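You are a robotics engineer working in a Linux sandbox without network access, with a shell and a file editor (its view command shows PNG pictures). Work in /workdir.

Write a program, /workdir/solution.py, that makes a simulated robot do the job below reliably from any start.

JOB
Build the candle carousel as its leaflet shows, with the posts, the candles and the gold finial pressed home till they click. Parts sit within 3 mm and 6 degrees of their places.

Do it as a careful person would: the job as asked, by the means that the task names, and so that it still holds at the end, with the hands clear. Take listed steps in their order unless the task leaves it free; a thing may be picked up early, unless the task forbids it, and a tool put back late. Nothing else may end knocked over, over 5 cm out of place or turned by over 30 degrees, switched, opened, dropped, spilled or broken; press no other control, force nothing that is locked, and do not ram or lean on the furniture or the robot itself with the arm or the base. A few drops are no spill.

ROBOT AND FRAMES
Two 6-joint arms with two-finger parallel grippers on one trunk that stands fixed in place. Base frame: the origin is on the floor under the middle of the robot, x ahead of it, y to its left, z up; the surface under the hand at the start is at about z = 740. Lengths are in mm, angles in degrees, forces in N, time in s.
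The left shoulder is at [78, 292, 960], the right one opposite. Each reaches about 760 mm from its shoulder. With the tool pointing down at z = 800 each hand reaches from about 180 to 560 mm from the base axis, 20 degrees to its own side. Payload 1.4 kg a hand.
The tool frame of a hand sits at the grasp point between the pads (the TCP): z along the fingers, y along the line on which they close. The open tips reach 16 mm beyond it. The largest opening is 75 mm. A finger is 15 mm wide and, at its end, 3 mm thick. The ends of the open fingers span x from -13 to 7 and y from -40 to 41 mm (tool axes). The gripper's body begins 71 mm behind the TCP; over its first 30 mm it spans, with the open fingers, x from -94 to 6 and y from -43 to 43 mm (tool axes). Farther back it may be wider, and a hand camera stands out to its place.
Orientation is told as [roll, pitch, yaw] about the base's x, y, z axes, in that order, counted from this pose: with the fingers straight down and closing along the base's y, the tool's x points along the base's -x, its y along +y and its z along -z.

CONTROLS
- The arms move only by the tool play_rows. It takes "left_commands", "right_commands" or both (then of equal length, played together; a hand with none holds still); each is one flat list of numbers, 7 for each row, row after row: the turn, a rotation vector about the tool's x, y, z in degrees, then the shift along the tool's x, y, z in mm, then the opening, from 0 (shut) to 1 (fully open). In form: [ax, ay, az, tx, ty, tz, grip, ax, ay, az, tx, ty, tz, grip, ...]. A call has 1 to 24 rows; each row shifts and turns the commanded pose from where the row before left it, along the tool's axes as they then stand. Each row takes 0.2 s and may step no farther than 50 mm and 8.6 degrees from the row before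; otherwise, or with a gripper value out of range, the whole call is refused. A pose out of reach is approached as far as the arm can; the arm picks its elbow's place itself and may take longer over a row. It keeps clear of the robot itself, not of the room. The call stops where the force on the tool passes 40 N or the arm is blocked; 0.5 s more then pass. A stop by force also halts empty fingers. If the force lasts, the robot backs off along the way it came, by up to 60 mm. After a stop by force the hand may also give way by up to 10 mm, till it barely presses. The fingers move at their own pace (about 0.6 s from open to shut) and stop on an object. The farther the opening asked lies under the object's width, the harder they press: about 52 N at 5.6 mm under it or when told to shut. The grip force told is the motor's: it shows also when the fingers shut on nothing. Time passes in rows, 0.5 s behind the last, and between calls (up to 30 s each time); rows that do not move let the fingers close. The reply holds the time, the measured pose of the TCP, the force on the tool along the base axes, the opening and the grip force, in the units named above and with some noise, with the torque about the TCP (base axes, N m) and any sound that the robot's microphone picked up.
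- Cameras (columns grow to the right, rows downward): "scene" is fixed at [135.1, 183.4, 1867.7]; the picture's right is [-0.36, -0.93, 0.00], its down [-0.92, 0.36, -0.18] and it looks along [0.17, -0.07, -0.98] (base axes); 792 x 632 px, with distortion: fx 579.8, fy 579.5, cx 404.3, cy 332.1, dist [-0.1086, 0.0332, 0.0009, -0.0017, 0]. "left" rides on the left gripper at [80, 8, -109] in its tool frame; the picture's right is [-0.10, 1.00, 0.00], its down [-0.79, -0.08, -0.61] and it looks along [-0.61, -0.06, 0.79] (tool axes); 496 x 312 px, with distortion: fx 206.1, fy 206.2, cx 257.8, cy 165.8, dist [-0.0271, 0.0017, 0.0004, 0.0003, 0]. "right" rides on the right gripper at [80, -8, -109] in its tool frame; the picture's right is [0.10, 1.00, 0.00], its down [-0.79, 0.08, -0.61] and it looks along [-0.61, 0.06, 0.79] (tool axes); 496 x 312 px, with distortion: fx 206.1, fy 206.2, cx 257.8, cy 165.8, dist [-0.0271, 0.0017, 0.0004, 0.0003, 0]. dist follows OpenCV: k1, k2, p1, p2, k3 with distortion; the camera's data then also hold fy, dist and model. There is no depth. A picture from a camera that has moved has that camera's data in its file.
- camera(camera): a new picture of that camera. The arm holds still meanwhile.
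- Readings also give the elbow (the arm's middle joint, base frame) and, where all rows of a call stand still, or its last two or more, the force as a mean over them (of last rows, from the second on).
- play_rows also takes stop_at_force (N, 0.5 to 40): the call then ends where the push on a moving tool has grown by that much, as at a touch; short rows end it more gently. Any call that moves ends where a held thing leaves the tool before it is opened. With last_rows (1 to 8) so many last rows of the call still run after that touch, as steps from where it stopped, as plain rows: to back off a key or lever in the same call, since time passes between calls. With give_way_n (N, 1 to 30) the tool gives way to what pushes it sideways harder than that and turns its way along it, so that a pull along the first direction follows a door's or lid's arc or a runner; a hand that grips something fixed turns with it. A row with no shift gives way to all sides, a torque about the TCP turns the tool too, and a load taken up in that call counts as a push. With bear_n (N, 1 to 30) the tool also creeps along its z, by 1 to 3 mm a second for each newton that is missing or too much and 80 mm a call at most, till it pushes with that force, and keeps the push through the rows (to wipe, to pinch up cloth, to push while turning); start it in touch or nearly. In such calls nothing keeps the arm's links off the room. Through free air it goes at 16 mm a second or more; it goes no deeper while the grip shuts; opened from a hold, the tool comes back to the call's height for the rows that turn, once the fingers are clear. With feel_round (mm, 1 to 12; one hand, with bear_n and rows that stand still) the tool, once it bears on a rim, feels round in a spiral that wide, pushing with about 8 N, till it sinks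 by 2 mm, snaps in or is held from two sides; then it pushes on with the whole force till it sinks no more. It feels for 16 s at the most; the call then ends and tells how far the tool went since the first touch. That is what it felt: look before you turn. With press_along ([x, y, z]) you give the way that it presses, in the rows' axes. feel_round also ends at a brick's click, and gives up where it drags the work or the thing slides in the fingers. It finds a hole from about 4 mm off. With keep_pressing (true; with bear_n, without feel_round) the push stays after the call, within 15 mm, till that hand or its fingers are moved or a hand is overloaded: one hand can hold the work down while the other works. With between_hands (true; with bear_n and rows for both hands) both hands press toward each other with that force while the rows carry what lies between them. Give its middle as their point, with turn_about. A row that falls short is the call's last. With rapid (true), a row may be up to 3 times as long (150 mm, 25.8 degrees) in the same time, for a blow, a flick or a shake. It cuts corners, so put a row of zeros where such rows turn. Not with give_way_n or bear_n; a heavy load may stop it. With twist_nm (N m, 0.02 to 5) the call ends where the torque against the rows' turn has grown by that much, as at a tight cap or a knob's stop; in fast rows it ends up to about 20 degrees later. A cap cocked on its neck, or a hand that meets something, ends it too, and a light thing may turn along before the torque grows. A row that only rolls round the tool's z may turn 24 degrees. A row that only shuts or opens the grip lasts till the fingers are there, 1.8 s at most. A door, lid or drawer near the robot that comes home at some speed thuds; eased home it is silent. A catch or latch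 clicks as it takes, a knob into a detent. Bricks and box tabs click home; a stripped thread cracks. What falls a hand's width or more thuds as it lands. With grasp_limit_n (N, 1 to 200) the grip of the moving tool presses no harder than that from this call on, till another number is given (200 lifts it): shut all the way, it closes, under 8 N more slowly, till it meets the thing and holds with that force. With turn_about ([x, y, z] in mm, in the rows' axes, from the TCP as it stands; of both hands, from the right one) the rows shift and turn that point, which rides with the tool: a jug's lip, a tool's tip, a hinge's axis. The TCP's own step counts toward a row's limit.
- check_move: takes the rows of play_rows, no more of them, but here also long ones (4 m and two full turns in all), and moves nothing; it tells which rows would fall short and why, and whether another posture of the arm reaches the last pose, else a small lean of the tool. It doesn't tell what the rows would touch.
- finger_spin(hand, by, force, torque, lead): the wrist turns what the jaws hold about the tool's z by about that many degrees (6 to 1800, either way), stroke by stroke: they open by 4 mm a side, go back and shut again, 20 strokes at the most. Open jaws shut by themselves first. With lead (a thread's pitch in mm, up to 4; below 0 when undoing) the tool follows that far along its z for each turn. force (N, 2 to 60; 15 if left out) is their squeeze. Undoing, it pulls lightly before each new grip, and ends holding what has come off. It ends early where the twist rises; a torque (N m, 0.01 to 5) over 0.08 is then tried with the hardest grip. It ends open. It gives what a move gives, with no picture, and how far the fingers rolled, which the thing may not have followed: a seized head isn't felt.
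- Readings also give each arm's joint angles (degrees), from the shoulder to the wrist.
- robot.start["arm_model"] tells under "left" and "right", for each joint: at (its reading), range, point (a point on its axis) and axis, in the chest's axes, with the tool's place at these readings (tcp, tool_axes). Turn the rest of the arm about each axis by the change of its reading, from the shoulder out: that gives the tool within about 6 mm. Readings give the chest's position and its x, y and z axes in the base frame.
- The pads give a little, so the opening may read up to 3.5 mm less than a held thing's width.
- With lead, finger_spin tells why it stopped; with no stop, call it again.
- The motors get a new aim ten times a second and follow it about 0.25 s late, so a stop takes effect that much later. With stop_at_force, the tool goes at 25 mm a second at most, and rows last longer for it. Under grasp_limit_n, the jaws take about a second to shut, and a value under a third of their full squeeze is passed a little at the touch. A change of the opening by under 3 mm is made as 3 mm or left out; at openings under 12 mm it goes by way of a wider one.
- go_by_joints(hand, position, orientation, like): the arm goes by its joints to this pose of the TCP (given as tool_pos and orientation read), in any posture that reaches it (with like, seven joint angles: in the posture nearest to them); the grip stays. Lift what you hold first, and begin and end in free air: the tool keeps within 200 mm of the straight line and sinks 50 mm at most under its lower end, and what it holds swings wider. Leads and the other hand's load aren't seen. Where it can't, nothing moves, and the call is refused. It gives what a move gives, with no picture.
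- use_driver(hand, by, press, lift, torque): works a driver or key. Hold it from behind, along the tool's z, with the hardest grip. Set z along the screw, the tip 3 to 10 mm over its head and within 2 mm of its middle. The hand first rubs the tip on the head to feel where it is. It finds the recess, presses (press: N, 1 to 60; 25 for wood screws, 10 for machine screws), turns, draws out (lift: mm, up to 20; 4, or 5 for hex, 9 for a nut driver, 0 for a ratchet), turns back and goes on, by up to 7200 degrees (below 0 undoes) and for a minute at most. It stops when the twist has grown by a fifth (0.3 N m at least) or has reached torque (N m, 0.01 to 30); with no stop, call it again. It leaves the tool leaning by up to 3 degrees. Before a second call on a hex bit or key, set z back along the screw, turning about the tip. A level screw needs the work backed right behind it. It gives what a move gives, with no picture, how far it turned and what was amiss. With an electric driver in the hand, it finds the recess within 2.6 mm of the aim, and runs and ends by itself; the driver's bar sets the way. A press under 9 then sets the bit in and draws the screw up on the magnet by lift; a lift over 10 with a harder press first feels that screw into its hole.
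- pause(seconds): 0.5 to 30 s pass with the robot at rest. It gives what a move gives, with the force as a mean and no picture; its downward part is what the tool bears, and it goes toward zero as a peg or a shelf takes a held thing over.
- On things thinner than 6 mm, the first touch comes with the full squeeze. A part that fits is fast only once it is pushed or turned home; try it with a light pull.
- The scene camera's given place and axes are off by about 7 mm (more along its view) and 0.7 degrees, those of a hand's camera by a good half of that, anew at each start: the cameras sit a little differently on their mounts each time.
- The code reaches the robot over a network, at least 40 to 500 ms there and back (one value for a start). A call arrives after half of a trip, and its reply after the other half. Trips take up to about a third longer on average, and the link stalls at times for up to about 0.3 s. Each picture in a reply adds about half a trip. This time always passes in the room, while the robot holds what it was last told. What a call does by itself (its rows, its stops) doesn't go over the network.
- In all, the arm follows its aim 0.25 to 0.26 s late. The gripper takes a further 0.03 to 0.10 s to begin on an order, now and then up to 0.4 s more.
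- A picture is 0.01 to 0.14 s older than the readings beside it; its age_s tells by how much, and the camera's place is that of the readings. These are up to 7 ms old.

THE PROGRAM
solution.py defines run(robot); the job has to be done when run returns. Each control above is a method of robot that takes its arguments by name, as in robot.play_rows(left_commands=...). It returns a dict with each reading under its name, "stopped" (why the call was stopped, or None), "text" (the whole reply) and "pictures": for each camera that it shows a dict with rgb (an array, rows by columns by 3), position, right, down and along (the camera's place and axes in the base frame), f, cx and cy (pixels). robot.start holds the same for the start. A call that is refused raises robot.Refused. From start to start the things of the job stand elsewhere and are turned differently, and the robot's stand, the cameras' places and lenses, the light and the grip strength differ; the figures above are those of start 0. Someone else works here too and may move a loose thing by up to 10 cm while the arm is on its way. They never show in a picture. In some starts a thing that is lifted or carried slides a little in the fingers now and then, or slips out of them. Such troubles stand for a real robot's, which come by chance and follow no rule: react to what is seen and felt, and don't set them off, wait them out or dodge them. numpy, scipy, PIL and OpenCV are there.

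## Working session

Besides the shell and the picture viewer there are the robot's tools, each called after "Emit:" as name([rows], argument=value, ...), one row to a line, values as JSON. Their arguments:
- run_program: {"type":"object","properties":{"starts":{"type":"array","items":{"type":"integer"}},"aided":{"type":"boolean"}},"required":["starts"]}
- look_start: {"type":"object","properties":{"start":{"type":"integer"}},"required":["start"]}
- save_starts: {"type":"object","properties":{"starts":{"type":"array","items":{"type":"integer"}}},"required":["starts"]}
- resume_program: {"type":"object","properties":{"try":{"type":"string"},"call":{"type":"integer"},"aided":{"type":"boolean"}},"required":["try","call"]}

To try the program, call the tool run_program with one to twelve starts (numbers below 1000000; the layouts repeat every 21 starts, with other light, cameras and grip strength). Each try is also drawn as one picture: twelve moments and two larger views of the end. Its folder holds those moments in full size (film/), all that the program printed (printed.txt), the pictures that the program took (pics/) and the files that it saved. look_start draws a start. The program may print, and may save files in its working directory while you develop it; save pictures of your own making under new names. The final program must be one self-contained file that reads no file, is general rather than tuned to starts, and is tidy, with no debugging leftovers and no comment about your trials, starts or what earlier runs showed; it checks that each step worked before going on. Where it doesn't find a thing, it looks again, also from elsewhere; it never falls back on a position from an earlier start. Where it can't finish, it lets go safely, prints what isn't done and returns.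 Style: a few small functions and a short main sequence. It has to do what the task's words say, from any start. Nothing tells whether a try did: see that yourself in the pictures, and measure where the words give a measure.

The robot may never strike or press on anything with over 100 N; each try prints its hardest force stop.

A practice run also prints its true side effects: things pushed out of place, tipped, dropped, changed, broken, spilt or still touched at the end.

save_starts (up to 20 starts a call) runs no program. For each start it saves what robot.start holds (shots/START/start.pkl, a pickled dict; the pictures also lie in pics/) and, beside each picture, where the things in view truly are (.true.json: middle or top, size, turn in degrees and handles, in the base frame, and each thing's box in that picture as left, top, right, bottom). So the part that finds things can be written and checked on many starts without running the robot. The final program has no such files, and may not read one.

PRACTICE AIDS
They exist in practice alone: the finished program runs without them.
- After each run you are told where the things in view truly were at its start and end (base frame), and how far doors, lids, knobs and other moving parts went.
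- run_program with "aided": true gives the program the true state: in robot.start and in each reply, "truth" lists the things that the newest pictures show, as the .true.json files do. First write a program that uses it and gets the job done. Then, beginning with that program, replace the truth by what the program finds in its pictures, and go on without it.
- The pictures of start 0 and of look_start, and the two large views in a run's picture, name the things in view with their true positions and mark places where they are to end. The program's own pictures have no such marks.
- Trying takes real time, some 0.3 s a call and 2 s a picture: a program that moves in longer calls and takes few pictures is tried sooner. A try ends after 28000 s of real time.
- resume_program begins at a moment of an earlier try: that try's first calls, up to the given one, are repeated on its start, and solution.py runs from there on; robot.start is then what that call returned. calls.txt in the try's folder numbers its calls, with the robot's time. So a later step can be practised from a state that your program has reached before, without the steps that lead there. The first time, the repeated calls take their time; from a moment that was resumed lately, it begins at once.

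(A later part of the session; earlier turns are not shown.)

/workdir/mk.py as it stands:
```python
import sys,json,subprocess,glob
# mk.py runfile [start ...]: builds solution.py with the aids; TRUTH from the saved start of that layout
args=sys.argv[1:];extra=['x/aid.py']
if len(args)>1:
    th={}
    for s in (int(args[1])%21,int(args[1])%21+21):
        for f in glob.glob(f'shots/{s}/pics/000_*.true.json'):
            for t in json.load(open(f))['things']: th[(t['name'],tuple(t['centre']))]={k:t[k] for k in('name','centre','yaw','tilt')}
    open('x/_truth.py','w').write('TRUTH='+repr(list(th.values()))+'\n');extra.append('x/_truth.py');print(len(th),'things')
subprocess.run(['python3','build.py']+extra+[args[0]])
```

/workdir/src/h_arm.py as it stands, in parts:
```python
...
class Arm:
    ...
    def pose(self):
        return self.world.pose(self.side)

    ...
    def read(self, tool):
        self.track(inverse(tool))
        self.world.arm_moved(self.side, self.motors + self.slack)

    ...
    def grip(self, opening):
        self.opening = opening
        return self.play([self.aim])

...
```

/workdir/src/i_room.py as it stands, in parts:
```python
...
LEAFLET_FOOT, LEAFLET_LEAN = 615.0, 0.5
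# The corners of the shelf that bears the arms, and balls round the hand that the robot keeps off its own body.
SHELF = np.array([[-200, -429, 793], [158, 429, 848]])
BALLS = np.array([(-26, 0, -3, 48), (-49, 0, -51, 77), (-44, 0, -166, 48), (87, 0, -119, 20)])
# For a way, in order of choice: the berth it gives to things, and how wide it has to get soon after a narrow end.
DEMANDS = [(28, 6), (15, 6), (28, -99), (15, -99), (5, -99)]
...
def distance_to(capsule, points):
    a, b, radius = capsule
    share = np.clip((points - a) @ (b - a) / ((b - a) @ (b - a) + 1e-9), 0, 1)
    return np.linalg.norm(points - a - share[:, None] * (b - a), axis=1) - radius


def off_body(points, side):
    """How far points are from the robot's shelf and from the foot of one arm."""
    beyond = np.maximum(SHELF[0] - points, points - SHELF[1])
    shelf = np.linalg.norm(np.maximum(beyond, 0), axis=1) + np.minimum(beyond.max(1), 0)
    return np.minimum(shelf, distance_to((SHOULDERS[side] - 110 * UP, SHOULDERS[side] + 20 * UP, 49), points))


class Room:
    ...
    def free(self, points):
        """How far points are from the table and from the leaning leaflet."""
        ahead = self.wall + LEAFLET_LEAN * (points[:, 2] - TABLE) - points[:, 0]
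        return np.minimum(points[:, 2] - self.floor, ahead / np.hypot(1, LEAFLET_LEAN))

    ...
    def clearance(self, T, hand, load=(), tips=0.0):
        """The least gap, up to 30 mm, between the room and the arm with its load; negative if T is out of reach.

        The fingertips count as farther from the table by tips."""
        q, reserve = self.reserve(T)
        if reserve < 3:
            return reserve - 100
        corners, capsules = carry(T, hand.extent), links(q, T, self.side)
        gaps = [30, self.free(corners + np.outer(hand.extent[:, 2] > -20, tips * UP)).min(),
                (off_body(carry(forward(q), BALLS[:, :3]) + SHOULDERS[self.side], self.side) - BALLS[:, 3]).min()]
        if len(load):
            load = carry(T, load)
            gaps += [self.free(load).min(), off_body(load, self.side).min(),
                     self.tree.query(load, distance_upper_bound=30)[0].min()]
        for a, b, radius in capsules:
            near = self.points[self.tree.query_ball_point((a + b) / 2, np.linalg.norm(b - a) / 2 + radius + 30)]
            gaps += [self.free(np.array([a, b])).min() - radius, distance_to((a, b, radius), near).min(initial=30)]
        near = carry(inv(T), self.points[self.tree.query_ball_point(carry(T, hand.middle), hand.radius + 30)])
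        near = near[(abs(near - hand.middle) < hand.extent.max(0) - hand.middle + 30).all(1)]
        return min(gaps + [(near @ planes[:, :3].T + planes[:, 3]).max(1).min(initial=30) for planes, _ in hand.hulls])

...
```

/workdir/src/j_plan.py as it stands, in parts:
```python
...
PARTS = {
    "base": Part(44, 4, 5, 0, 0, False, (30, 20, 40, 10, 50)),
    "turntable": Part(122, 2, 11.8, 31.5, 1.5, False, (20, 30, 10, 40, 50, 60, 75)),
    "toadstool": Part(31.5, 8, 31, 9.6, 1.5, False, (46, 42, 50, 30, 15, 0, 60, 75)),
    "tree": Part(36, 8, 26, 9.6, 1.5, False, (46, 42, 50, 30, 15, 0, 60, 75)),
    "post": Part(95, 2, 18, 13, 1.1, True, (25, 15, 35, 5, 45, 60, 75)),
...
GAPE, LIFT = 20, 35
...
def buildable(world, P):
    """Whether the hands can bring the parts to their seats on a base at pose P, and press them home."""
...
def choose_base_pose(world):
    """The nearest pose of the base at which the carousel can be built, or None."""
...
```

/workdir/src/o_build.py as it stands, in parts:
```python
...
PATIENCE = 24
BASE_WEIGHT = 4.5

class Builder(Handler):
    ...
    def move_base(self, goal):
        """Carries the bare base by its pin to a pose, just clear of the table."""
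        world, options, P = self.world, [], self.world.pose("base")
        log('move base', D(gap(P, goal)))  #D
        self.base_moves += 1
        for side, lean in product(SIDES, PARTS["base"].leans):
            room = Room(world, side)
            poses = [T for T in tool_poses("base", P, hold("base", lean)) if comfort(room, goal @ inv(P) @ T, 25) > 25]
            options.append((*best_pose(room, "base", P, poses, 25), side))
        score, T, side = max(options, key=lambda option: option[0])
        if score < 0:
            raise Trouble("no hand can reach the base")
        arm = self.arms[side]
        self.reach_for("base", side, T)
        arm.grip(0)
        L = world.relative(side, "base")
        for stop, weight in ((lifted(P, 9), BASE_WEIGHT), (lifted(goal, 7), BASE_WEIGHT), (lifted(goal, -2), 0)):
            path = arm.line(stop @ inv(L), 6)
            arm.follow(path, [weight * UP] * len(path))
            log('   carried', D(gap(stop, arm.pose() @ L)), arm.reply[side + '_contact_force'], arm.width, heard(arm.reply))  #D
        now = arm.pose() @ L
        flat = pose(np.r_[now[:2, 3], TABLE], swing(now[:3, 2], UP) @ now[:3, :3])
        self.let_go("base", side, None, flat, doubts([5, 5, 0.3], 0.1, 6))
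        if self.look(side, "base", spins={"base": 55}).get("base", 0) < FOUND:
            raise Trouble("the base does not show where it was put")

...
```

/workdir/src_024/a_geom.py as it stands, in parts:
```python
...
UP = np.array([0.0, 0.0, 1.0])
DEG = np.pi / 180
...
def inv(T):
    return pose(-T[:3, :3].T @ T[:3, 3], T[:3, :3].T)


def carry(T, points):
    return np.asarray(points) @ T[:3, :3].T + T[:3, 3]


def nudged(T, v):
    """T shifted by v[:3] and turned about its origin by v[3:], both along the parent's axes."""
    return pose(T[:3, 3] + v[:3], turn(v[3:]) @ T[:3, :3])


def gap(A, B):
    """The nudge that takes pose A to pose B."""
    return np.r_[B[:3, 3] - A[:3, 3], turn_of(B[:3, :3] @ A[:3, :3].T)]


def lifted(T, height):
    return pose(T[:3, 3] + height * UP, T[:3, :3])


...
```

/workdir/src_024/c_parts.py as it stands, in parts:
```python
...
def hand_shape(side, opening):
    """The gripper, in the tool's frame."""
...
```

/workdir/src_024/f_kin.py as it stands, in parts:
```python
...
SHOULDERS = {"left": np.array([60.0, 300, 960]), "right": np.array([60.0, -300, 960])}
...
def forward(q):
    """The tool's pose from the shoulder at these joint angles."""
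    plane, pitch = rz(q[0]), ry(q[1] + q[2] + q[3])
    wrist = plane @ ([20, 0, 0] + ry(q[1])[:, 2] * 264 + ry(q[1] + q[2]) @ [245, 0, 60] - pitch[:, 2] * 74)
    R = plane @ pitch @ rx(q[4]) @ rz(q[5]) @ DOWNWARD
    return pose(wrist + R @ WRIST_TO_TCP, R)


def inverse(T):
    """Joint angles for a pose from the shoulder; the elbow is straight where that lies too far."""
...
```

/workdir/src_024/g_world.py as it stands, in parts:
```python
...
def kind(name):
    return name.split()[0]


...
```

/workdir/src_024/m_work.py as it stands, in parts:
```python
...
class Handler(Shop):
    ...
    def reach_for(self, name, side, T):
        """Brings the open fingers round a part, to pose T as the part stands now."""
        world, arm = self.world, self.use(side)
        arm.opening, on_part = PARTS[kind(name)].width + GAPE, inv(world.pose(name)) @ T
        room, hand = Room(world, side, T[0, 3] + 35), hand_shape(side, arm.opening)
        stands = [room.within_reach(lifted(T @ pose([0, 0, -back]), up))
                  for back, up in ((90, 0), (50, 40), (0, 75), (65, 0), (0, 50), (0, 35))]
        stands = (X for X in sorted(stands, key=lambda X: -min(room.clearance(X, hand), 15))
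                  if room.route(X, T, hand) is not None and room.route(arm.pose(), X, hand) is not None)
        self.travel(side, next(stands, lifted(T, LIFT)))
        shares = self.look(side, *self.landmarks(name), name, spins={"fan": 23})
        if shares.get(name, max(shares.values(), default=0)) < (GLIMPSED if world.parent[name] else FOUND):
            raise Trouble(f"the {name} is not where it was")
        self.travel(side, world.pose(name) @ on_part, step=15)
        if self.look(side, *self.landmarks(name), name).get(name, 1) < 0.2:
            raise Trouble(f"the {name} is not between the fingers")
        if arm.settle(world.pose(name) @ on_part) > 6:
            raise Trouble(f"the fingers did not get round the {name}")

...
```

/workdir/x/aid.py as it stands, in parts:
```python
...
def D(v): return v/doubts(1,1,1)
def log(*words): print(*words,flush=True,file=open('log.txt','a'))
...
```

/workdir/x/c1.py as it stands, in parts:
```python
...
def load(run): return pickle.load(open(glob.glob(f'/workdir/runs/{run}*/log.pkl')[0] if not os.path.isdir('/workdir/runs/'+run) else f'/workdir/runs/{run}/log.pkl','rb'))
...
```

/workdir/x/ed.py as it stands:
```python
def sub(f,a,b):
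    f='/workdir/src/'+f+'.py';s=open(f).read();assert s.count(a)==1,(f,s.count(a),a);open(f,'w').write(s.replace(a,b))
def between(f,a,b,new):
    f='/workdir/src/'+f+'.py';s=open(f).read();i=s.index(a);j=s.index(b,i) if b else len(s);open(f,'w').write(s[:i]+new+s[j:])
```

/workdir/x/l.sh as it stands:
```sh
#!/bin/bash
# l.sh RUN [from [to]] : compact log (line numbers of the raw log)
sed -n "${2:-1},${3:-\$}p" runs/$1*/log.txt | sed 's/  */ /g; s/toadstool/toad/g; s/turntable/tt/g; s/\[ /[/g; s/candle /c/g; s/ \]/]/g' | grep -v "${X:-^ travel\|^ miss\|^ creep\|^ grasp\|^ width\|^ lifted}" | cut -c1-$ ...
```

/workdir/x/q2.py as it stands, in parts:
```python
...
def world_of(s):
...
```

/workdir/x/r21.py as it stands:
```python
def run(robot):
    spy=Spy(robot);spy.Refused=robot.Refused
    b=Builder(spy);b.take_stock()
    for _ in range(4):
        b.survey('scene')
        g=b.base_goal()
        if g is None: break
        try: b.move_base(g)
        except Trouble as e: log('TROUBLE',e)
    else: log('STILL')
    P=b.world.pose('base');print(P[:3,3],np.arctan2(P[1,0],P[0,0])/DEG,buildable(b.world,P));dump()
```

```bash
cd /workdir && cat > x/t24.py <<'E'
exec(open('/workdir/x/t8.py').read().split("if __name__=='__main__':\n    W=")[0])
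import re
np.set_printoptions(precision=0,suppress=True,linewidth=170)
SH=np.array([[-200,-423,786],[153,423,852]])
def gaps(side,q,o):
    T=pose(SHOULDERS[side])@forward(q);sg=1 if side=='left' else -1
    def d(p):
        b=np.maximum(SH[0]-p,p-SH[1]);return np.minimum(np.linalg.norm(np.maximum(b,0),axis=1)+np.minimum(b.max(1),0),distance_to((SHOULDERS[side]-110*UP,SHOULDERS[side]+20*UP,47),p))
    return np.r_[d(carry(T,hand_shape(side,75).extent)).min()-10,d(carry(T,hand_shape(side,round(o)).extent)).min()-10,d(carry(T,[(-44,0,-166),(87,7*sg,-123)]))-[48,22]]
rows=[]
for r in sorted(glob.glob('/workdir/runs/02[1-4]_*')):
    try: L=pickle.load(open(r+'/log.pkl','rb'))
    except Exception: continue
    txt=open(r+'/log.txt').read().split('\n');bad=set()
    for k,l in enumerate(txt):
        if "robot's body" in l and 'travel' in l and (m:=re.match(r'\s+look (\d+)',txt[k+1])): bad.add(int(m[1]))
    for i,e in enumerate(L):
        if e['side']=='scene': continue
        a=pickle.loads(e['before'])[1][e['side']];q=a['motors'];T=pose(SHOULDERS[e['side']])@forward(q)
        if T[0,3]>420 or T[0,3]<150: continue
        g=gaps(e['side'],q,a['width']);ga=gaps(e['side'],inverse(a['aim']),a['width'])
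        rows.append((ga.min(),r[-11:],i,i in bad,g,ga,round(a['width']),T[:3,3],q/DEG))
rows.sort(key=lambda r:r[0])
for r in rows[:34]+[r for r in rows[34:] if r[3]]: print(r[1],r[2],'BAD' if r[3] else 'ok ',*r[4:])
E
python3 x/t24.py
```

```text
022_start21 95 ok  [-8.  5. 57. 36.] [-11.   3.  55.  33.] 48 [220. 248. 760.] [-18.   3.  70. -80. -13. -62.]
24_start210 104 ok  [-6.  7. 59. 38.] [-9.  4. 57. 35.] 48 [222. 249. 762.] [-18.   3.  70. -79. -13. -63.]
24_start205 140 ok  [ -7.   3.  65. 171.] [ -8.   2.  61. 170.] 42 [269.   8. 765.] [-61.  35.  21. -57.  -1. -82.]
022_start21 100 ok  [-6.  7. 55. 32.] [-7.  6. 53. 31.] 48 [224. 250. 761.] [ -8.   2.  73. -83. -23. -69.]
022_start26 90 ok  [-4.  9. 48. 42.] [-7.  7. 45. 39.] 48 [225.  47. 759.] [ -51.   18.   58. -106.  -18.  -28.]
023_start37 134 ok  [ -5.   5.  66. 173.] [ -6.   4.  63. 172.] 42 [271.   8. 765.] [-61.  35.  21. -57.  -0. -83.]
24_start208 99 ok  [ 2. 14. 57. 74.] [-3.  7. 51. 69.] 48 [220.  72. 764.] [ -44.   15.   61. -100.  -30.  -49.]
023_start19 112 ok  [ 0. 13. 56. 71.] [-2.  9. 53. 68.] 48 [219.  72. 764.] [ -44.   15.   61. -100.  -29.  -48.]
021_start16 152 ok  [ -1.   9.  70. 176.] [ -2.   8.  67. 176.] 42 [275.   6. 765.] [-60.  36.  20. -57.  -1. -83.]
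24_start215 103 ok  [-1. 12. 55. 45.] [-1. 12. 52. 45.] 49 [228.  39. 757.] [-55.  22.  48. -91. -11. -27.]
023_start25 127 BAD [ 0. 12. 19. 86.] [ 1. 12. 19. 86.] 42 [240. 357. 755.] [ 50.  28.  56. -70. -23.  62.]
023_start19 107 BAD [ 1. 14. 70. 72.] [ 1. 14. 70. 72.] 48 [221.  73. 775.] [-49.  13.  54. -85. -21. -46.]
021_start15 145 BAD [83. 83. 79.  2.] [83. 83. 78.  1.] 27 [325. -20. 794.] [ 57.  25.  38. -90. -36. -56.]
023_start25 128 ok  [  2.  15.  43. 108.] [  4.  17.  46. 111.] 21 [242. 360. 790.] [ 50.  19.  55. -60. -23.  63.]
/021_start4 127 ok  [96. 96. 98.  5.] [96. 96. 97.  5.] 48 [327. 205. 806.] [ -28.    1.   67. -105.   19.   21.]
/021_start4 115 ok  [ 98.  98. 100.   7.] [96. 96. 98.  5.] 48 [328. 206. 807.] [ -27.    0.   67. -105.   19.   21.]
24_start214 139 BAD [ 6. 15. 35. 91.] [ 6. 15. 35. 91.] 42 [240. 358. 772.] [ 47.  21.  56. -66. -20.  60.]
/021_start4 103 ok  [ 99.  99. 102.   8.] [97. 97. 99.  6.] 48 [329. 205. 809.] [ -28.    0.   66. -104.   20.   22.]
24_start214 145 BAD [ 7. 14. 42. 95.] [ 7. 14. 42. 95.] 42 [242. 359. 772.] [ 44.  17.  58. -67. -16.  65.]
022_start13 31 ok  [30. 30. 46. 10.] [27. 27. 43.  8.] 46 [278. -93. 782.] [ -64.   32.   39. -120.   11.   10.]
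/021_start4 139 ok  [97. 97. 96.  8.] [97. 97. 97.  8.] 48 [330. 205. 803.] [ -28.    2.   67. -107.   20.   21.]
24_start215 113 ok  [75. 75. 84.  8.] [75. 75. 83.  8.] 49 [ 310. -371.  767.] [-25.  11.  64. -99.  24.  41.]
022_start26 100 ok  [76. 76. 84.  9.] [75. 75. 83.  8.] 49 [ 310. -373.  766.] [-26.  12.  64. -99.  25.  42.]
022_start14 91 ok  [12. 25. 63. 55.] [ 9. 22. 60. 51.] 48 [240. 167. 761.] [-22.  10.  69. -96. -31. -54.]
023_start37 135 ok  [  4.  16.  95. 183.] [  9.  20. 100. 187.] 20 [272.   9. 802.] [-61.  30.  19. -51.  -0. -83.]
24_start205 141 ok  [  2.  14.  93. 181.] [  9.  21. 101. 187.] 20 [270.   9. 800.] [-61.  30.  19. -51.  -1. -82.]
023_start33 117 ok  [24. 31. 56. 12.] [22. 28. 53.  9.] 48 [263. 159. 755.] [ -29.   12.   72. -113.  -14.  -21.]
24_start214 140 ok  [  9.  14.  58. 113.] [ 10.  16.  62. 116.] 62 [246. 364. 802.] [ 48.  14.  54. -59. -22.  61.]
023_start25 126 BAD [11. 27. 56. 91.] [11. 27. 57. 91.] 42 [241. 352. 786.] [ 43.  19.  53. -60. -19.  52.]
24_start208 100 ok  [ 10.  29. 109.  75.] [ 11.  31. 110.  76.] 27 [219.  74. 829.] [-44.  -0.  55. -78. -29. -48.]
24_start214 138 BAD [11. 27. 64. 95.] [11. 27. 63. 95.] 42 [241. 354. 794.] [ 43.  15.  54. -59. -17.  53.]
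022_start14 101 ok  [12. 25. 68. 63.] [11. 25. 64. 61.] 48 [ 238. -200.  780.] [-66.  45.   9. -97. -17. -13.]
022_start26 23 ok  [10. 22. 60. 34.] [11. 23. 57. 34.] 46 [249. 200. 784.] [ 69.  44.  10. -99.   2.   1.]
022_start13 32 ok  [32. 38. 75. 11.] [34. 43. 81. 12.] 24 [279. -93. 816.] [ -64.   26.   38. -112.   11.   10.]
24_start214 144 BAD [14. 30. 69. 97.] [14. 30. 69. 98.] 42 [242. 355. 794.] [ 40.  12.  55. -60. -14.  57.]
```

```bash
cd /workdir && python3 - <<'E'
exec(open('x/ed.py').read())
between('i_room','# The corners of the shelf','# For a way','''# The corners of the shelf that bears the arms, and balls round the hand that the robot keeps off its own body.
SHELF = np.array([[-200, -423, 786], [153, 423, 852]])
BALLS = np.array([(-82, 40, -68, 30), (-82, -40, -68, 30), (-44, 0, -166, 48), (87, 0, -123, 22)])
''')
sub('i_room','''        gaps = [30, self.free(corners + np.outer(hand.extent[:, 2] > -20, tips * UP)).min(),
                (off_body(carry(forward(q), BALLS[:, :3]) + SHOULDERS[self.side], self.side) - BALLS[:, 3]).min()]
''','''        as_read = pose(SHOULDERS[self.side]) @ forward(q)
        gaps = [30, self.free(corners + np.outer(hand.extent[:, 2] > -20, tips * UP)).min(),
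                off_body(carry(as_read, hand.extent), self.side).min() - 7,
                (off_body(carry(as_read, BALLS[:, :3]), self.side) - BALLS[:, 3]).min()]
''')
sub('i_room','20 * UP, 49)','20 * UP, 47)')
sub('m_work','''        arm.opening, on_part = PARTS[kind(name)].width + GAPE, inv(world.pose(name)) @ T
''','''        arm.opening, on_part = PARTS[kind(name)].width + GAPE, inv(world.pose(name)) @ T
        if arm.width > arm.opening + 8:
            arm.grip(arm.opening)
''')
E
sed -i 's/^def log(\*w): LINES.append.*/&\nimport builtins\ndef print(*a,**k):\n    if k: builtins.print(*a,**k)/' x/mock.py
(python3 x/mock.py 0 1 2 3 4 5 6 7 8 9 10 > /tmp/a.txt &) ; python3 x/mock.py 11 12 13 14 15 16 17 18 19 20 > /tmp/b.txt; sleep 45; cat /tmp/a.txt /tmp/b.txt | sed 's/np.float64//g; s/\.[0-9]\{5,\}//g; s/|finial regrip.*//' | cut -c1-230
```

```text
0 49s cpu 621s sim ok spin -114 l 12|finial 101 r 100
1 49s cpu 589s sim ok finial 102 l 84
2 42s cpu 536s sim ok finial 106 l 70
3 46s cpu 618s sim ok spin -151 r 16|finial 106 l 70
4 58s cpu 638s sim ok spin 155 l 15|finial None|relay ((94), 'l', -84) [329.85  10.15 749.27] [-0.7  0.7  0.1]|finial 104 r 62
5 51s cpu 612s sim ok finial 104 l 56
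6 43s cpu 550s sim ok spin 120 r 13|finial 102 r 84
7 59s cpu 642s sim ok move base [  0. -20.   0.   0.   0.   0.]|spin -64 l 7|finial None|relay ((100), 'l', 115) [360.   -26.08 749.27] [-0.   -0.99  0.1 ]|finial 105 l 84
8 47s cpu 567s sim ok move base [ 0.  0.  0.  0.  0. 22.]|spin 147 l 16|relay ((105), 'l', 15) [340.  80. 740.] [0. 0. 1.]|finial 103 l 56
9 41s cpu 581s sim ok finial 103 l 56
10 56s cpu 595s sim ok spin 123 l 13|finial 68 l 84
11 55s cpu 593s sim ok spin 151 l 16|finial 100 l 62
12 59s cpu 647s sim ok spin -107 l 12|finial 66 l 45|relay ((95), 'l', 100) [390.15 -10.15 749.27] [ 0.7 -0.7  0.1]|finial 103 r 62
13 56s cpu 636s sim ok spin 127 l 14|finial 106 l 84
14 45s cpu 580s sim ok spin -98 l 11|finial 106 l 62
15 55s cpu 648s sim ok move base [-20.   0.   0.   0.   0. -22.]|spin -105 l 12|finial 103 l 70
16 55s cpu 579s sim ok move base [-40.   0.   0.   0.   0. -22.]|spin -129 l 14|finial 92 l 84
17 58s cpu 622s sim ok move base [-20.  20.   0.   0.   0. -45.]|spin -126 r 13|finial 105 l 56
18 39s cpu 585s sim ok finial 106 l 56
19 47s cpu 580s sim ok move base [ 0.  0.  0.  0.  0. 22.]|finial 99 l 56
20 50s cpu 613s sim ok move base [-20. -20.   0.   0.   0.   0.]|spin -79 l 9|finial 106 r 70
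```

```bash
cd /workdir && python3 - <<'E'
exec(open('x/ed.py').read())
between('j_plan','''    moves = [np.array([x, y''','''            return nudged(P, move)''','''    moves = [np.array([x, y, 0, 0, 0, angle * DEG]) for x in range(0, -141, -15) for y in range(-75, 76, 15)
             for angle in (0, -14, 14, -26, 26, -45, 45)]
    for move in sorted(moves, key=lambda move: np.hypot(*move[:2]) ** 2 / 45 ** 2 + (move[5] / (27 * DEG)) ** 2)[1:]:
        if others.query(P[:2, 3] + np.outer([0.5, 1], move[:2]))[0].min() > 120 \\
                and buildable(world, nudged(P, move)) and buildable(world, nudged(P, 0.75 * move)):
''')
E
cat > x/q8.py <<'E'
exec(open('/workdir/x/q2.py').read().split("if __name__")[0])
for s in map(int,sys.argv[1:]):
    W=world_of(s);P=W.pose('base');t=time.time();G=choose_base_pose(W);print(s,G is not None and D(gap(P,G)),'%.0fs'%(time.time()-t))
E
python3 x/q8.py 7 8 15 16 17 19 20; python3 mk.py x/r21.py
```

```text
7 [-15.   0.   0.   0.   0.   0.] 2s
8 [ 0.  0.  0.  0.  0. 14.] 2s
15 [-15.   0.   0.   0.   0. -14.] 3s
16 [-30.   0.   0.   0.   0.  14.] 5s
17 [-30.  15.   0.   0.   0. -45.] 13s
19 [ 0.  0.  0.  0.  0. 14.] 3s
20 [  0. -15.   0.   0.   0. -14.] 4s
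```

Emit:
run_program(starts=[206,218,204,205,208,38], aided=true)

```text
start 206: the program ran to its end; ended at 112 s after 31 calls; force stops 0; side effects: none; picture: runs/026_start206/film.png
truly, at the start (base frame, mm): carousel base middle [560.0, -60.0, 768.0], turned 89.0 degrees; carousel turntable middle [599.0, 223.0, 829.0], turned 95.0 degrees; wooden fir tree middle [532.0, 101.0, 771.0], turned -19.0 degrees; wooden toadstool middle [397.0, -155.0, 763.0], turned 120.0 degrees; wooden toadstool middle [451.0, 101.0, 763.0], turned -71.0 degrees; green bridge middle [381.0, 8.0, 747.0], turned 101.0 degrees; carousel fan wheel middle [394.0, -314.0, 752.0], turned 132.0 degrees; turned post middle [599.0, -321.0, 818.0], turned -89.0 degrees; turned post middle [600.0, -381.0, 818.0], turned -89.0 degrees; red carousel candle middle [539.0, -262.0, 778.0], turned -89.0 degrees; red carousel candle middle [539.0, -322.0, 778.0], turned -89.0 degrees; red carousel candle middle [540.0, -382.0, 778.0], turned -89.0 degrees; red carousel candle middle [599.0, -261.0, 778.0], turned -89.0 degrees; gold finial middle [451.0, 197.0, 751.0], turned -118.0 degrees; drilled storage block middle [569.0, -322.0, 751.0], turned -89.0 degrees
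truly, at the end (base frame, mm): carousel base middle [541.0, -90.0, 768.0], turned 55.0 degrees; carousel turntable middle [599.0, 223.0, 829.0], turned 95.0 degrees; wooden fir tree middle [532.0, 101.0, 771.0], turned -19.0 degrees; wooden toadstool middle [397.0, -155.0, 763.0], turned 120.0 degrees; wooden toadstool middle [451.0, 101.0, 763.0], turned -71.0 degrees; green bridge middle [381.0, 8.0, 747.0], turned 101.0 degrees; carousel fan wheel middle [394.0, -314.0, 752.0], turned 132.0 degrees; turned post middle [599.0, -321.0, 818.0], turned -89.0 degrees; turned post middle [600.0, -381.0, 818.0], turned -89.0 degrees; red carousel candle middle [539.0, -262.0, 778.0], turned -89.0 degrees; red carousel candle middle [539.0, -322.0, 778.0], turned -89.0 degrees; red carousel candle middle [540.0, -382.0, 778.0], turned -89.0 degrees; red carousel candle middle [599.0, -261.0, 778.0], turned -89.0 degrees; gold finial middle [451.0, 197.0, 751.0], turned -118.0 degrees; drilled storage block middle [569.0, -322.0, 751.0], turned -89.0 degrees; carousel leaflet middle [821.0, 73.0, 873.0], turned -82.0 degrees
[536.42 -98.87 740.12] -127.07567697739461 True

start 218: the program ran to its end; ended at 122 s after 37 calls; force stops 0; side effects: none; picture: runs/026_start218/film.png
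truly, at the start (base frame, mm): carousel base middle [499.0, 221.0, 768.0], turned -82.0 degrees; carousel turntable middle [538.0, 420.0, 829.0], turned 12.0 degrees; wooden fir tree middle [420.0, 427.0, 771.0], turned 120.0 degrees; wooden toadstool middle [344.0, 188.0, 763.0], turned 28.0 degrees; wooden toadstool middle [431.0, 526.0, 763.0], turned 151.0 degrees; green bridge middle [307.0, 52.0, 747.0], turned 0.0 degrees; carousel fan wheel middle [315.0, -88.0, 752.0], turned -121.0 degrees; turned post middle [546.0, -44.0, 818.0], turned -105.0 degrees; turned post middle [531.0, -102.0, 818.0], turned -105.0 degrees; red carousel candle middle [504.0, 30.0, 778.0], turned -105.0 degrees; red carousel candle middle [488.0, -28.0, 778.0], turned -105.0 degrees; red carousel candle middle [473.0, -86.0, 778.0], turned -105.0 degrees; red carousel candle middle [562.0, 14.0, 778.0], turned -105.0 degrees; gold finial middle [278.0, 382.0, 751.0], turned 92.0 degrees; drilled storage block middle [517.0, -36.0, 751.0], turned -105.0 degrees; carousel leaflet middle [762.0, 277.0, 873.0], turned -94.0 degrees
truly, at the end (base frame, mm): carousel base middle [496.0, 223.0, 768.0], turned -68.0 degrees; carousel turntable middle [538.0, 420.0, 829.0], turned 12.0 degrees; wooden fir tree middle [420.0, 427.0, 771.0], turned 120.0 degrees; wooden toadstool middle [344.0, 188.0, 763.0], turned 28.0 degrees; wooden toadstool middle [431.0, 526.0, 763.0], turned 151.0 degrees; green bridge middle [307.0, 52.0, 747.0], turned 0.0 degrees; carousel fan wheel middle [315.0, -88.0, 752.0], turned -121.0 degrees; turned post middle [546.0, -44.0, 818.0], turned -105.0 degrees; turned post middle [531.0, -102.0, 818.0], turned -105.0 degrees; red carousel candle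 middle [504.0, 30.0, 778.0], turned -105.0 degrees; red carousel candle middle [488.0, -28.0, 778.0], turned -105.0 degrees; red carousel candle middle [473.0, -86.0, 778.0], turned -105.0 degrees; red carousel candle middle [562.0, 14.0, 778.0], turned -105.0 degrees; gold finial middle [278.0, 382.0, 751.0], turned 92.0 degrees; carousel leaflet middle [762.0, 277.0, 873.0], turned -94.0 degrees; drilled storage block middle [517.0, -36.0, 751.0], turned -105.0 degrees
[497.59 223.22 740.17] 112.73192183526152 True

start 204: the program ran to its end; ended at 99 s after 34 calls; force stops 0; side effects: none; picture: runs/026_start204/film.png
truly, at the start (base frame, mm): carousel base middle [530.0, 78.0, 768.0], turned -101.0 degrees; carousel turntable middle [475.0, 316.0, 829.0], turned 86.0 degrees; wooden fir tree middle [301.0, 323.0, 771.0], turned 51.0 degrees; wooden toadstool middle [472.0, 466.0, 763.0], turned 161.0 degrees; wooden toadstool middle [336.0, 249.0, 763.0], turned -119.0 degrees; green bridge middle [318.0, 99.0, 747.0], turned 77.0 degrees; carousel fan wheel middle [364.0, -225.0, 752.0], turned -40.0 degrees; turned post middle [598.0, -190.0, 818.0], turned -106.0 degrees; turned post middle [580.0, -247.0, 818.0], turned -106.0 degrees; red carousel candle middle [557.0, -115.0, 778.0], turned -106.0 degrees; red carousel candle middle [540.0, -173.0, 778.0], turned -106.0 degrees; red carousel candle middle [523.0, -230.0, 778.0], turned -106.0 degrees; red carousel candle middle [615.0, -132.0, 778.0], turned -106.0 degrees; gold finial middle [390.0, 299.0, 751.0], turned 95.0 degrees
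truly, at the end (base frame, mm): carousel base middle [516.0, 65.0, 768.0], turned -100.0 degrees; carousel turntable middle [475.0, 316.0, 829.0], turned 86.0 degrees; wooden toadstool middle [472.0, 466.0, 763.0], turned 161.0 degrees; green bridge middle [318.0, 99.0, 747.0], turned 77.0 degrees; carousel fan wheel middle [364.0, -225.0, 752.0], turned -40.0 degrees; turned post middle [598.0, -190.0, 818.0], turned -106.0 degrees; turned post middle [580.0, -247.0, 818.0], turned -106.0 degrees; red carousel candle middle [557.0, -115.0, 778.0], turned -106.0 degrees; red carousel candle middle [540.0, -173.0, 778.0], turned -106.0 degrees; red carousel candle middle [523.0, -230.0, 778.0], turned -106.0 degrees; red carousel candle middle [615.0, -132.0, 778.0], turned -106.0 degrees; drilled storage block middle [569.0, -181.0, 751.0], turned -106.0 degrees; carousel leaflet middle [820.0, 88.0, 873.0], turned -97.0 degrees
[507.29  63.29 740.25] -99.9507065501786 True

start 205: the program ran to its end; ended at 128 s after 34 calls; force stops 0; side effects: none; picture: runs/026_start205/film.png
truly, at the start (base frame, mm): carousel base middle [540.0, 27.0, 768.0], turned 96.0 degrees; carousel turntable middle [490.0, 220.0, 829.0], turned 96.0 degrees; wooden fir tree middle [351.0, 268.0, 771.0], turned 29.0 degrees; wooden toadstool middle [556.0, 340.0, 763.0], turned 58.0 degrees; wooden toadstool middle [367.0, 185.0, 763.0], turned -140.0 degrees; green bridge middle [412.0, -222.0, 747.0], turned 87.0 degrees; carousel fan wheel middle [291.0, -260.0, 752.0], turned 76.0 degrees; turned post middle [601.0, -227.0, 818.0], turned -81.0 degrees; turned post middle [611.0, -286.0, 818.0], turned -81.0 degrees; red carousel candle middle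 [533.0, -177.0, 778.0], turned -81.0 degrees; red carousel candle middle [542.0, -236.0, 778.0], turned -81.0 degrees; red carousel candle middle [552.0, -296.0, 778.0], turned -81.0 degrees; red carousel candle middle [592.0, -168.0, 778.0], turned -81.0 degrees; gold finial middle [277.0, 16.0, 751.0], turned 36.0 degrees; drilled storage block middle [572.0, -232.0, 751.0], turned -81.0 degrees
truly, at the end (base frame, mm): carousel base middle [510.0, 28.0, 768.0], turned 111.0 degrees; carousel turntable middle [490.0, 220.0, 829.0], turned 96.0 degrees; wooden fir tree middle [351.0, 268.0, 771.0], turned 29.0 degrees; wooden toadstool middle [556.0, 340.0, 763.0], turned 58.0 degrees; wooden toadstool middle [367.0, 185.0, 763.0], turned -140.0 degrees; green bridge middle [412.0, -222.0, 747.0], turned 87.0 degrees; carousel fan wheel middle [291.0, -260.0, 752.0], turned 76.0 degrees; turned post middle [601.0, -227.0, 818.0], turned -81.0 degrees; turned post middle [611.0, -286.0, 818.0], turned -81.0 degrees; red carousel candle middle [533.0, -177.0, 778.0], turned -81.0 degrees; red carousel candle middle [542.0, -236.0, 778.0], turned -81.0 degrees; red carousel candle middle [552.0, -296.0, 778.0], turned -81.0 degrees; red carousel candle middle [592.0, -168.0, 778.0], turned -81.0 degrees; gold finial middle [277.0, 16.0, 751.0], turned 36.0 degrees; drilled storage block middle [572.0, -232.0, 751.0], turned -81.0 degrees; carousel leaflet middle [824.0, 101.0, 873.0], turned -85.0 degrees
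[512.18  21.59 740.16] 110.84006725054277 True

start 208: the program ran to its end; ended at 104 s after 35 calls; force stops 0; side effects: none; picture: runs/026_start208/film.png
truly, at the start (base frame, mm): carousel base middle [453.0, 197.0, 768.0], turned -88.0 degrees; carousel turntable middle [490.0, 395.0, 829.0], turned 31.0 degrees; wooden fir tree middle [297.0, 225.0, 771.0], turned 42.0 degrees; wooden toadstool middle [384.0, 403.0, 763.0], turned 178.0 degrees; wooden toadstool middle [332.0, 467.0, 763.0], turned -172.0 degrees; green bridge middle [225.0, 70.0, 747.0], turned 81.0 degrees; carousel fan wheel middle [380.0, -181.0, 752.0], turned 167.0 degrees; turned post middle [584.0, -51.0, 818.0], turned -95.0 degrees; turned post middle [580.0, -111.0, 818.0], turned -95.0 degrees; red carousel candle middle [529.0, 13.0, 778.0], turned -95.0 degrees; red carousel candle middle [525.0, -46.0, 778.0], turned -95.0 degrees; red carousel candle middle [520.0, -106.0, 778.0], turned -95.0 degrees; red carousel candle middle [589.0, 9.0, 778.0], turned -95.0 degrees; gold finial middle [227.0, 534.0, 751.0], turned 1.0 degrees; carousel leaflet middle [718.0, 297.0, 873.0], turned -89.0 degrees
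truly, at the end (base frame, mm): carousel base middle [450.0, 197.0, 768.0], turned -75.0 degrees; carousel turntable middle [490.0, 395.0, 829.0], turned 31.0 degrees; wooden fir tree middle [297.0, 225.0, 771.0], turned 42.0 degrees; wooden toadstool middle [384.0, 403.0, 763.0], turned 178.0 degrees; green bridge middle [225.0, 70.0, 747.0], turned 81.0 degrees; carousel fan wheel middle [380.0, -181.0, 752.0], turned 167.0 degrees; turned post middle [584.0, -51.0, 818.0], turned -95.0 degrees; turned post middle [580.0, -111.0, 818.0], turned -95.0 degrees; red carousel candle middle [529.0, 13.0, 778.0], turned -95.0 degrees; red carousel candle middle [525.0, -46.0, 778.0], turned -95.0 degrees; red carousel candle middle [520.0, -106.0, 778.0], turned -95.0 degrees; red carousel candle middle [589.0, 9.0, 778.0], turned -95.0 degrees; carousel leaflet middle [718.0, 297.0, 873.0], turned -89.0 degrees; drilled storage block middle [555.0, -49.0, 751.0], turned -95.0 degrees
[451.34 201.03 740.26] -74.45080975322082 True

start 38: the program ran to its end; ended at 109 s after 33 calls; force stops 0; side effects: none; picture: runs/026_start38/film.png
truly, at the start (base frame, mm): carousel base middle [560.0, -60.0, 768.0], turned 89.0 degrees; carousel turntable middle [599.0, 223.0, 829.0], turned 95.0 degrees; wooden fir tree middle [532.0, 101.0, 771.0], turned -19.0 degrees; wooden toadstool middle [397.0, -155.0, 763.0], turned 120.0 degrees; wooden toadstool middle [451.0, 101.0, 763.0], turned -71.0 degrees; green bridge middle [381.0, 8.0, 747.0], turned 101.0 degrees; carousel fan wheel middle [394.0, -314.0, 752.0], turned 132.0 degrees; turned post middle [599.0, -321.0, 818.0], turned -89.0 degrees; turned post middle [600.0, -381.0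, 818.0], turned -89.0 degrees; red carousel candle middle [539.0, -262.0, 778.0], turned -89.0 degrees; red carousel candle middle [539.0, -322.0, 778.0], turned -89.0 degrees; red carousel candle middle [540.0, -382.0, 778.0], turned -89.0 degrees; red carousel candle middle [599.0, -261.0, 778.0], turned -89.0 degrees; gold finial middle [451.0, 197.0, 751.0], turned -118.0 degrees; drilled storage block middle [569.0, -322.0, 751.0], turned -89.0 degrees
truly, at the end (base frame, mm): carousel base middle [544.0, -88.0, 768.0], turned 55.0 degrees; carousel turntable middle [599.0, 223.0, 829.0], turned 95.0 degrees; wooden fir tree middle [532.0, 101.0, 771.0], turned -19.0 degrees; wooden toadstool middle [397.0, -155.0, 763.0], turned 120.0 degrees; wooden toadstool middle [451.0, 101.0, 763.0], turned -71.0 degrees; green bridge middle [381.0, 8.0, 747.0], turned 101.0 degrees; carousel fan wheel middle [394.0, -314.0, 752.0], turned 132.0 degrees; turned post middle [599.0, -321.0, 818.0], turned -89.0 degrees; turned post middle [600.0, -381.0, 818.0], turned -89.0 degrees; red carousel candle middle [539.0, -262.0, 778.0], turned -89.0 degrees; red carousel candle middle [539.0, -322.0, 778.0], turned -89.0 degrees; red carousel candle middle [540.0, -382.0, 778.0], turned -89.0 degrees; red carousel candle middle [599.0, -261.0, 778.0], turned -89.0 degrees; gold finial middle [451.0, 197.0, 751.0], turned -118.0 degrees; drilled storage block middle [569.0, -322.0, 751.0], turned -89.0 degrees; carousel leaflet middle [821.0, 73.0, 873.0], turned -82.0 degrees
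[535.42 -94.82 740.17] -126.46652764312722 True
```

```bash
cd /workdir && for r in runs/026*; do echo == $r; grep -E "move base|carried|TROUBLE|STILL|spin of|look .* base" $r/log.txt | tail -n +4| sed 's/  */ /g' | cut -c1-150; done
```

```text
== runs/026_start204
move base [-15. -15. 0. 0. 0. 0.]
 look 5 base 0.90 3.8/1.0
 look 6 base 0.89 0.8/0.1
 carried [-0.13 0.51 -1.83 0.16 0.14 -0.07] [1.3, -1.3, -6.2] 5.5 
 carried [ 1.44 0.85 -4.73 0.35 -0.08 0.07] [6.2, -2.7, -5.3] 5.5 
 carried [0.24 0.68 1.28 0.17 0.03 0.02] [-0.7, -0.4, 0.0] 5.5 
 spin of base 0 0.79 next 0.06
 look 7 base 0.91 1.2/0.3
 spin of base 0 0.69 next 0.26
== runs/026_start205
move base [-30. 0. 0. 0. 0. 14.]
 look 5 base 0.86 2.7/0.3
 look 6 base 0.84 1.1/0.1
 carried [-0.13 0.11 -5.47 0.11 0.19 -0.16] [-0.1, 0.6, -6.5] 5.4 
 carried [ 0.5 -0.23 -4.18 0.23 0.02 -0.37] [4.3, -1.2, -5.7] 5.4 
 carried [-0.83 0.28 1.68 0.24 0.31 -0.22] [0.0, -0.7, 4.6] 5.4 
 spin of base 0 0.75 next 0.13
 look 7 base 0.90 1.4/0.3
 spin of base 0 0.67 next 0.37
== runs/026_start206
move base [-15. -30. 0. 0. 0. -45.]
 look 5 base 0.84 7.6/0.8
 look 6 base 0.84 0.3/0.3
 carried [-2.2 -1.65 -0.69 -0.46 0.66 -0.07] [-2.9, -1.3, -6.5] 5.5 
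 carried [-3.71 -0.84 -3.99 -0.04 0.88 0.42] [2.3, 0.8, -5.4] 5.5 
 carried [-3.77 -1.69 2.22 -0.26 0.95 0.02] [3.6, 2.6, 4.9] 5.5 
 spin of base 12 0.39 next 0.08
 look 7 base 0.87 2.4/0.6
 spin of base 0 0.68 next 0.20
== runs/026_start208
move base [ 0. 0. 0. -0. -0. 14.]
 look 6 base 0.83 3.0/0.3
 look 7 base 0.84 1.3/0.1
 carried [-1.19 0.45 -6.18 0.1 0.38 0.09] [0.6, 0.4, -6.8] 5.5 
 carried [-1.73 1.22 -4.32 -0.06 0.53 0.02] [-1.5, -0.4, -5.7] 5.5 
 carried [-3.11 0.75 1.64 0.15 0.61 0.01] [2.8, 0.0, 3.9] 5.5 
 spin of base 0 0.67 next 0.05
 look 8 base 0.83 1.3/0.2
 spin of base 0 0.73 next 0.24
== runs/026_start218
move base [ 0. 0. 0. 0. 0. 14.]
 look 6 base 0.91 4.7/0.6
 look 7 base 0.90 0.8/0.1
 carried [-2.05 0.18 -6.35 0.14 0.68 -0.07] [-0.3, 0.1, -4.6] 5.2 
 carried [-1.53 0.52 -4.53 0.08 0.59 0.05] [2.2, -1.1, -4.1] 5.2 
 carried [-3.01 0.25 1.35 -0.12 0.78 -0.08] [0.4, -0.2, 5.4] 5.2 
 spin of base 0 0.84 next 0.05
 look 8 base 0.92 1.2/0.4
 spin of base 0 0.79 next 0.59
== runs/026_start38
move base [-15. -30. 0. -0. -0. -45.]
 look 5 base 0.81 8.0/0.7
 look 6 base 0.83 0.9/0.2
 carried [-3.38 -3.49 -2.73 -0.61 0.81 -0.19] [1.1, 0.1, -5.2] 5.5 
 carried [-0.07 1.12 -5.45 0.04 0.37 0.39] [5.1, 2.8, -6.3] 5.5 
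 carried [0.11 1.24 2.37 0.17 0.12 0.29] [9.8, 5.5, 1.5] 5.5 
 spin of base 12 0.51 next 0.07
 look 7 base 0.86 1.5/0.3
 spin of base 0 0.52 next 0.23
```

```bash
cd /workdir && python3 - <<'E'
exec(open('x/ed.py').read())
sub('o_build','BASE_WEIGHT = 4.5','BASE_WEIGHT = 6.0')
sub('o_build','(lifted(P, 9), BASE_WEIGHT), (lifted(goal, 7), BASE_WEIGHT)','(lifted(P, 10), BASE_WEIGHT), (lifted(goal, 9), BASE_WEIGHT)')
E
grep -n TROUBLE runs/024_start212/log.txt runs/024_start215/log.txt | cut -c1-120; n=$(grep -n TROUBLE runs/024_start212/log.txt | head -1 | cut -d: -f1); X='^ miss\|^ creep' W=130 x/l.sh 024_start212 $((n-6)) $((n+50))
```

```text
runs/024_start212/log.txt:145:TROUBLE the toadstool 2 is not between the fingers 
runs/024_start212/log.txt:154:TROUBLE no hand can take the toadstool 2 to its seat 
runs/024_start212/log.txt:162:TROUBLE the toadstool 2 is not where it was 
runs/024_start212/log.txt:187:TROUBLE the toadstool 2 could not reach its seat as it was held 
runs/024_start215/log.txt:90:TROUBLE the base is not where it was 
runs/024_start215/log.txt:97:TROUBLE the base is not where it was 
runs/024_start215/log.txt:474:TROUBLE the fingers did not get round the finial 
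runs/024_start215/log.txt:490:TROUBLE the fingers did not get round the finial 
toad 2 104 left 46 t 216.5
 travel right 2 err [0.35 -1.59 4.45] t 226.9 
 travel left 1 err [1.03 -1.12 2.47] t 234.1 
 look 32 toad 2 0.97 0.5/0.1
 travel left 1 err [-2.05 0.12 -2.88] t 238.5 
 look 33 toad 2 0.00 0.0/0.0
TROUBLE the toad 2 is not between the fingers 
 survey left 34 toad 2 0.00, finial 0.88
 search toad 2 0.49 None [437.84 393.17 753.78]
 survey scene 35 base 0.89, block 0.97, fan 0.87, bridge 1.00, toad 2 0.45, finial 0.65, tt 0.57, post 1 0.55, post 2 0.57, c1 0.7
 survey scene 36 base 0.89, block 0.96, fan 0.86, bridge 0.99, toad 2 0.45, finial 0.65, tt 0.57, post 1 0.55, post 2 0.59, c1 0.7
 travel left 2 err [0.39 -0.86 0.17] t 250.0 
 survey left 37 base 0.93
 search toad 2 0.38 None [440.17 396.59 753.42]
toad 2 None t 250.0
TROUBLE no hand can take the toad 2 to its seat 
 survey left 38 base 0.90, toad 2 0.72
 travel left 1 err [-1.11 -2.22 3.05] t 263.4 
 survey scene 39 base 0.89, block 0.96, fan 0.86, bridge 0.98, toad 2 0.46, finial 0.62, tt 0.57, post 1 0.52, post 2 0.59, c1 0.7
 survey scene 40 base 0.89, block 0.96, fan 0.86, bridge 0.98, toad 2 0.50, finial 0.65, tt 0.58, post 1 0.52, post 2 0.57, c1 0.7
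 travel left 1 err [0.13 -1.68 -0.35] t 271.8 
 survey left 41 base 0.91
 search toad 2 0.36 None [440.03 396.31 753.89]
TROUBLE the toad 2 is not where it was 
 survey left 42 base 0.85
 search toad 2 0.39 None [438.32 398.51 753.52]
 travel left 1 err [-0.79 -1.46 1.05] t 285.4 
 survey scene 43 base 0.89, block 0.97, fan 0.87, bridge 0.97, toad 2 0.54, finial 0.59, tt 0.58, post 1 0.54, post 2 0.61, c1 0.7
 survey scene 44 base 0.88, block 0.98, fan 0.88, bridge 0.97, toad 2 0.54, finial 0.65, tt 0.59, post 1 0.52, post 2 0.57, c1 0.7
 travel left 1 err [0.43 0.05 -0.24] t 293.9 
 survey left 45 base 1.00
 search toad 2 0.38 None [438.23 398.83 753.49]
toad 2 55 left 42 t 293.9
 travel left 1 err [-2.89 0.4 -3.16] t 306.4 
 look 46 toad 2 0.50 1.8/0.5
 travel left 1 err [-1.4 0.39 0.21] t 310.7 
 look 47 toad 2 0.40 0.0/0.0
 grasp err [1.06 -0.95 -0.44]
 width 29.4 51.3 
 lifted 29.4 askew 29 
 find hold 0.63 0.52 [22.92 0. -19.36]
 look 48 toad 2 0.73 0.3/0.3
 in hand [-13.11 -0.4 8.13 -1.89 -28.84 -4.85]
 look 49 toad 2 0.71 0.1/0.1
 try toad 2 (0, 0) -1
 travel left 1 err [1.29 -0.98 1.34] t 322.4 
 look 50 toad 2 0.64 2.8/2.8
 look 51 toad 2 0.00 0.0/0.0
TROUBLE the toad 2 could not reach its seat as it was held 
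 survey left 52 base 0.91, bridge 0.97, toad 2 0.00, tt 0.70, toad 1 0.81, tree 0.90
 search toad 2 0.76 None [337.56 206.35 754.42]
 travel left 1 err [0.53 2.02 2.99] t 353.2 
 survey scene 53 base 0.89, block 0.96, fan 0.87, bridge 0.95, toad 2 0.99, finial 0.68, tt 0.59, post 1 0.52, post 2 0.61, c1 0.7
 survey scene 54 base 0.90, block 0.96, fan 0.87, bridge 0.99, toad 2 0.99, finial 0.59, tt 0.59, post 1 0.54, post 2 0.59, c1 0.7
 travel left 1 err [-0.91 -1.41 0.72] t 362.9 
 survey left 55 base 0.90, block 0.90, fan 0.67, bridge 1.00, finial 0.94, tt 0.80, post 1 1.00, post 2 0.85, c1 1.00
 search toad 2 0.80 None [337.29 206.15 754.28]
```

```bash
cd /workdir && X='^ miss\|^ creep' W=130 x/l.sh 024_start215 462 512
```

```text
 survey left 120 base 0.84, block 1.00, tt 0.47, c2 0.95, c3 0.73, tree 0.31
 spin of tt -5 0.32 next 0.28
 search finial 0.88 None [315.37 190.04 750.78]
finial 105 left 56 t 806.8
 travel left 1 err [-0.12 -0.04 -5.13] t 819.4 
 look 121 finial 0.92 2.6/0.3
 travel left 1 err [4.76 4.07 5.62] t 823.5 
 look 122 finial 0.95 2.9/2.7
 grasp err [-4.88 -6.9 -5.54]
 grasp err [-5.38 -6.42 -5.07]
 grasp err [-4.13 -4.28 -5.13]
 grasp err [-3.02 -3.47 -4.63]
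TROUBLE the fingers did not get round the finial 
 survey left 123 base 0.88, finial 0.93, tt 0.72, c2 0.90
 survey scene 124 base 0.80, block 0.97, finial 0.96, tt 0.39, bridge 0.73, c1 1.00, c2 0.93, c3 0.93, fan 0.74
 survey scene 125 base 0.81, block 0.97, finial 0.96, tt 0.43, bridge 0.80, c1 1.00, c2 0.93, c3 0.93, c4 0.83, fan 0.75
 travel left 1 err [-1.61 0.11 -1.61] t 842.0 
 survey left 126 base 0.84, block 0.98, tt 0.55, c2 0.86, c3 0.85
 search finial 0.85 None [315.96 190.26 750.91]
finial 103 left 62 t 842.0
 travel left 1 err [-0.7 1.64 -5.15] t 849.4 
 look 127 finial 0.89 1.0/0.2
 travel left 1 err [-2.53 3.5 5.42] t 853.5 
 look 128 finial 0.86 2.7/2.7
 grasp err [2.97 -6.24 -5.17]
 grasp err [2.58 -6.01 -5.31]
 grasp err [1.96 -4.65 -5.57]
 grasp err [2.12 -3.91 -5.4]
TROUBLE the fingers did not get round the finial 
 survey left 129 base 0.96, finial 0.96, tt 0.64, c2 0.93
 travel left 1 err [-0.8 -1.1 -1.7] t 872.3 
 survey scene 130 base 0.81, block 0.97, finial 0.83, tt 0.43, bridge 0.77, c1 1.00, c2 0.93, c3 1.00, c4 0.66, fan 0.75
 survey scene 131 base 0.79, block 0.97, finial 0.81, tt 0.43, bridge 0.79, c1 1.00, c2 0.93, c3 1.00, c4 0.83, fan 0.75
 travel left 1 err [-4.91 -2.81 -7.29] t 882.6 
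 survey left 132 base 0.84, block 1.00, tt 0.52, c2 0.90, tree 0.44
 spin of tt 0 0.38 next 0.31
 search finial 0.83 None [316.32 189.96 750.9]
finial 102 left 70 t 882.6
 travel left 1 err [-2.4 1. -7.] t 895.5 
 look 133 finial 0.84 0.6/0.1
 travel left 1 err [-3.67 1.86 4.39] t 899.6 
 look 134 finial 0.71 2.0/2.0
 grasp err [4.09 -3.76 -4.25]
 grasp err [4.3 -3.85 -4.57]
 grasp err [3.22 -3.41 -4.69]
 grasp err [3.44 -3.13 -4.39]
 width 20.2 55.0 
 lifted 20.2 askew 1 
 look 135 finial 0.87 9.2/9.2
 in hand [2.81 0.52 9.76 -0.8 -4.39 1.91]
 look 136 finial 0.88 0.0/0.0
```

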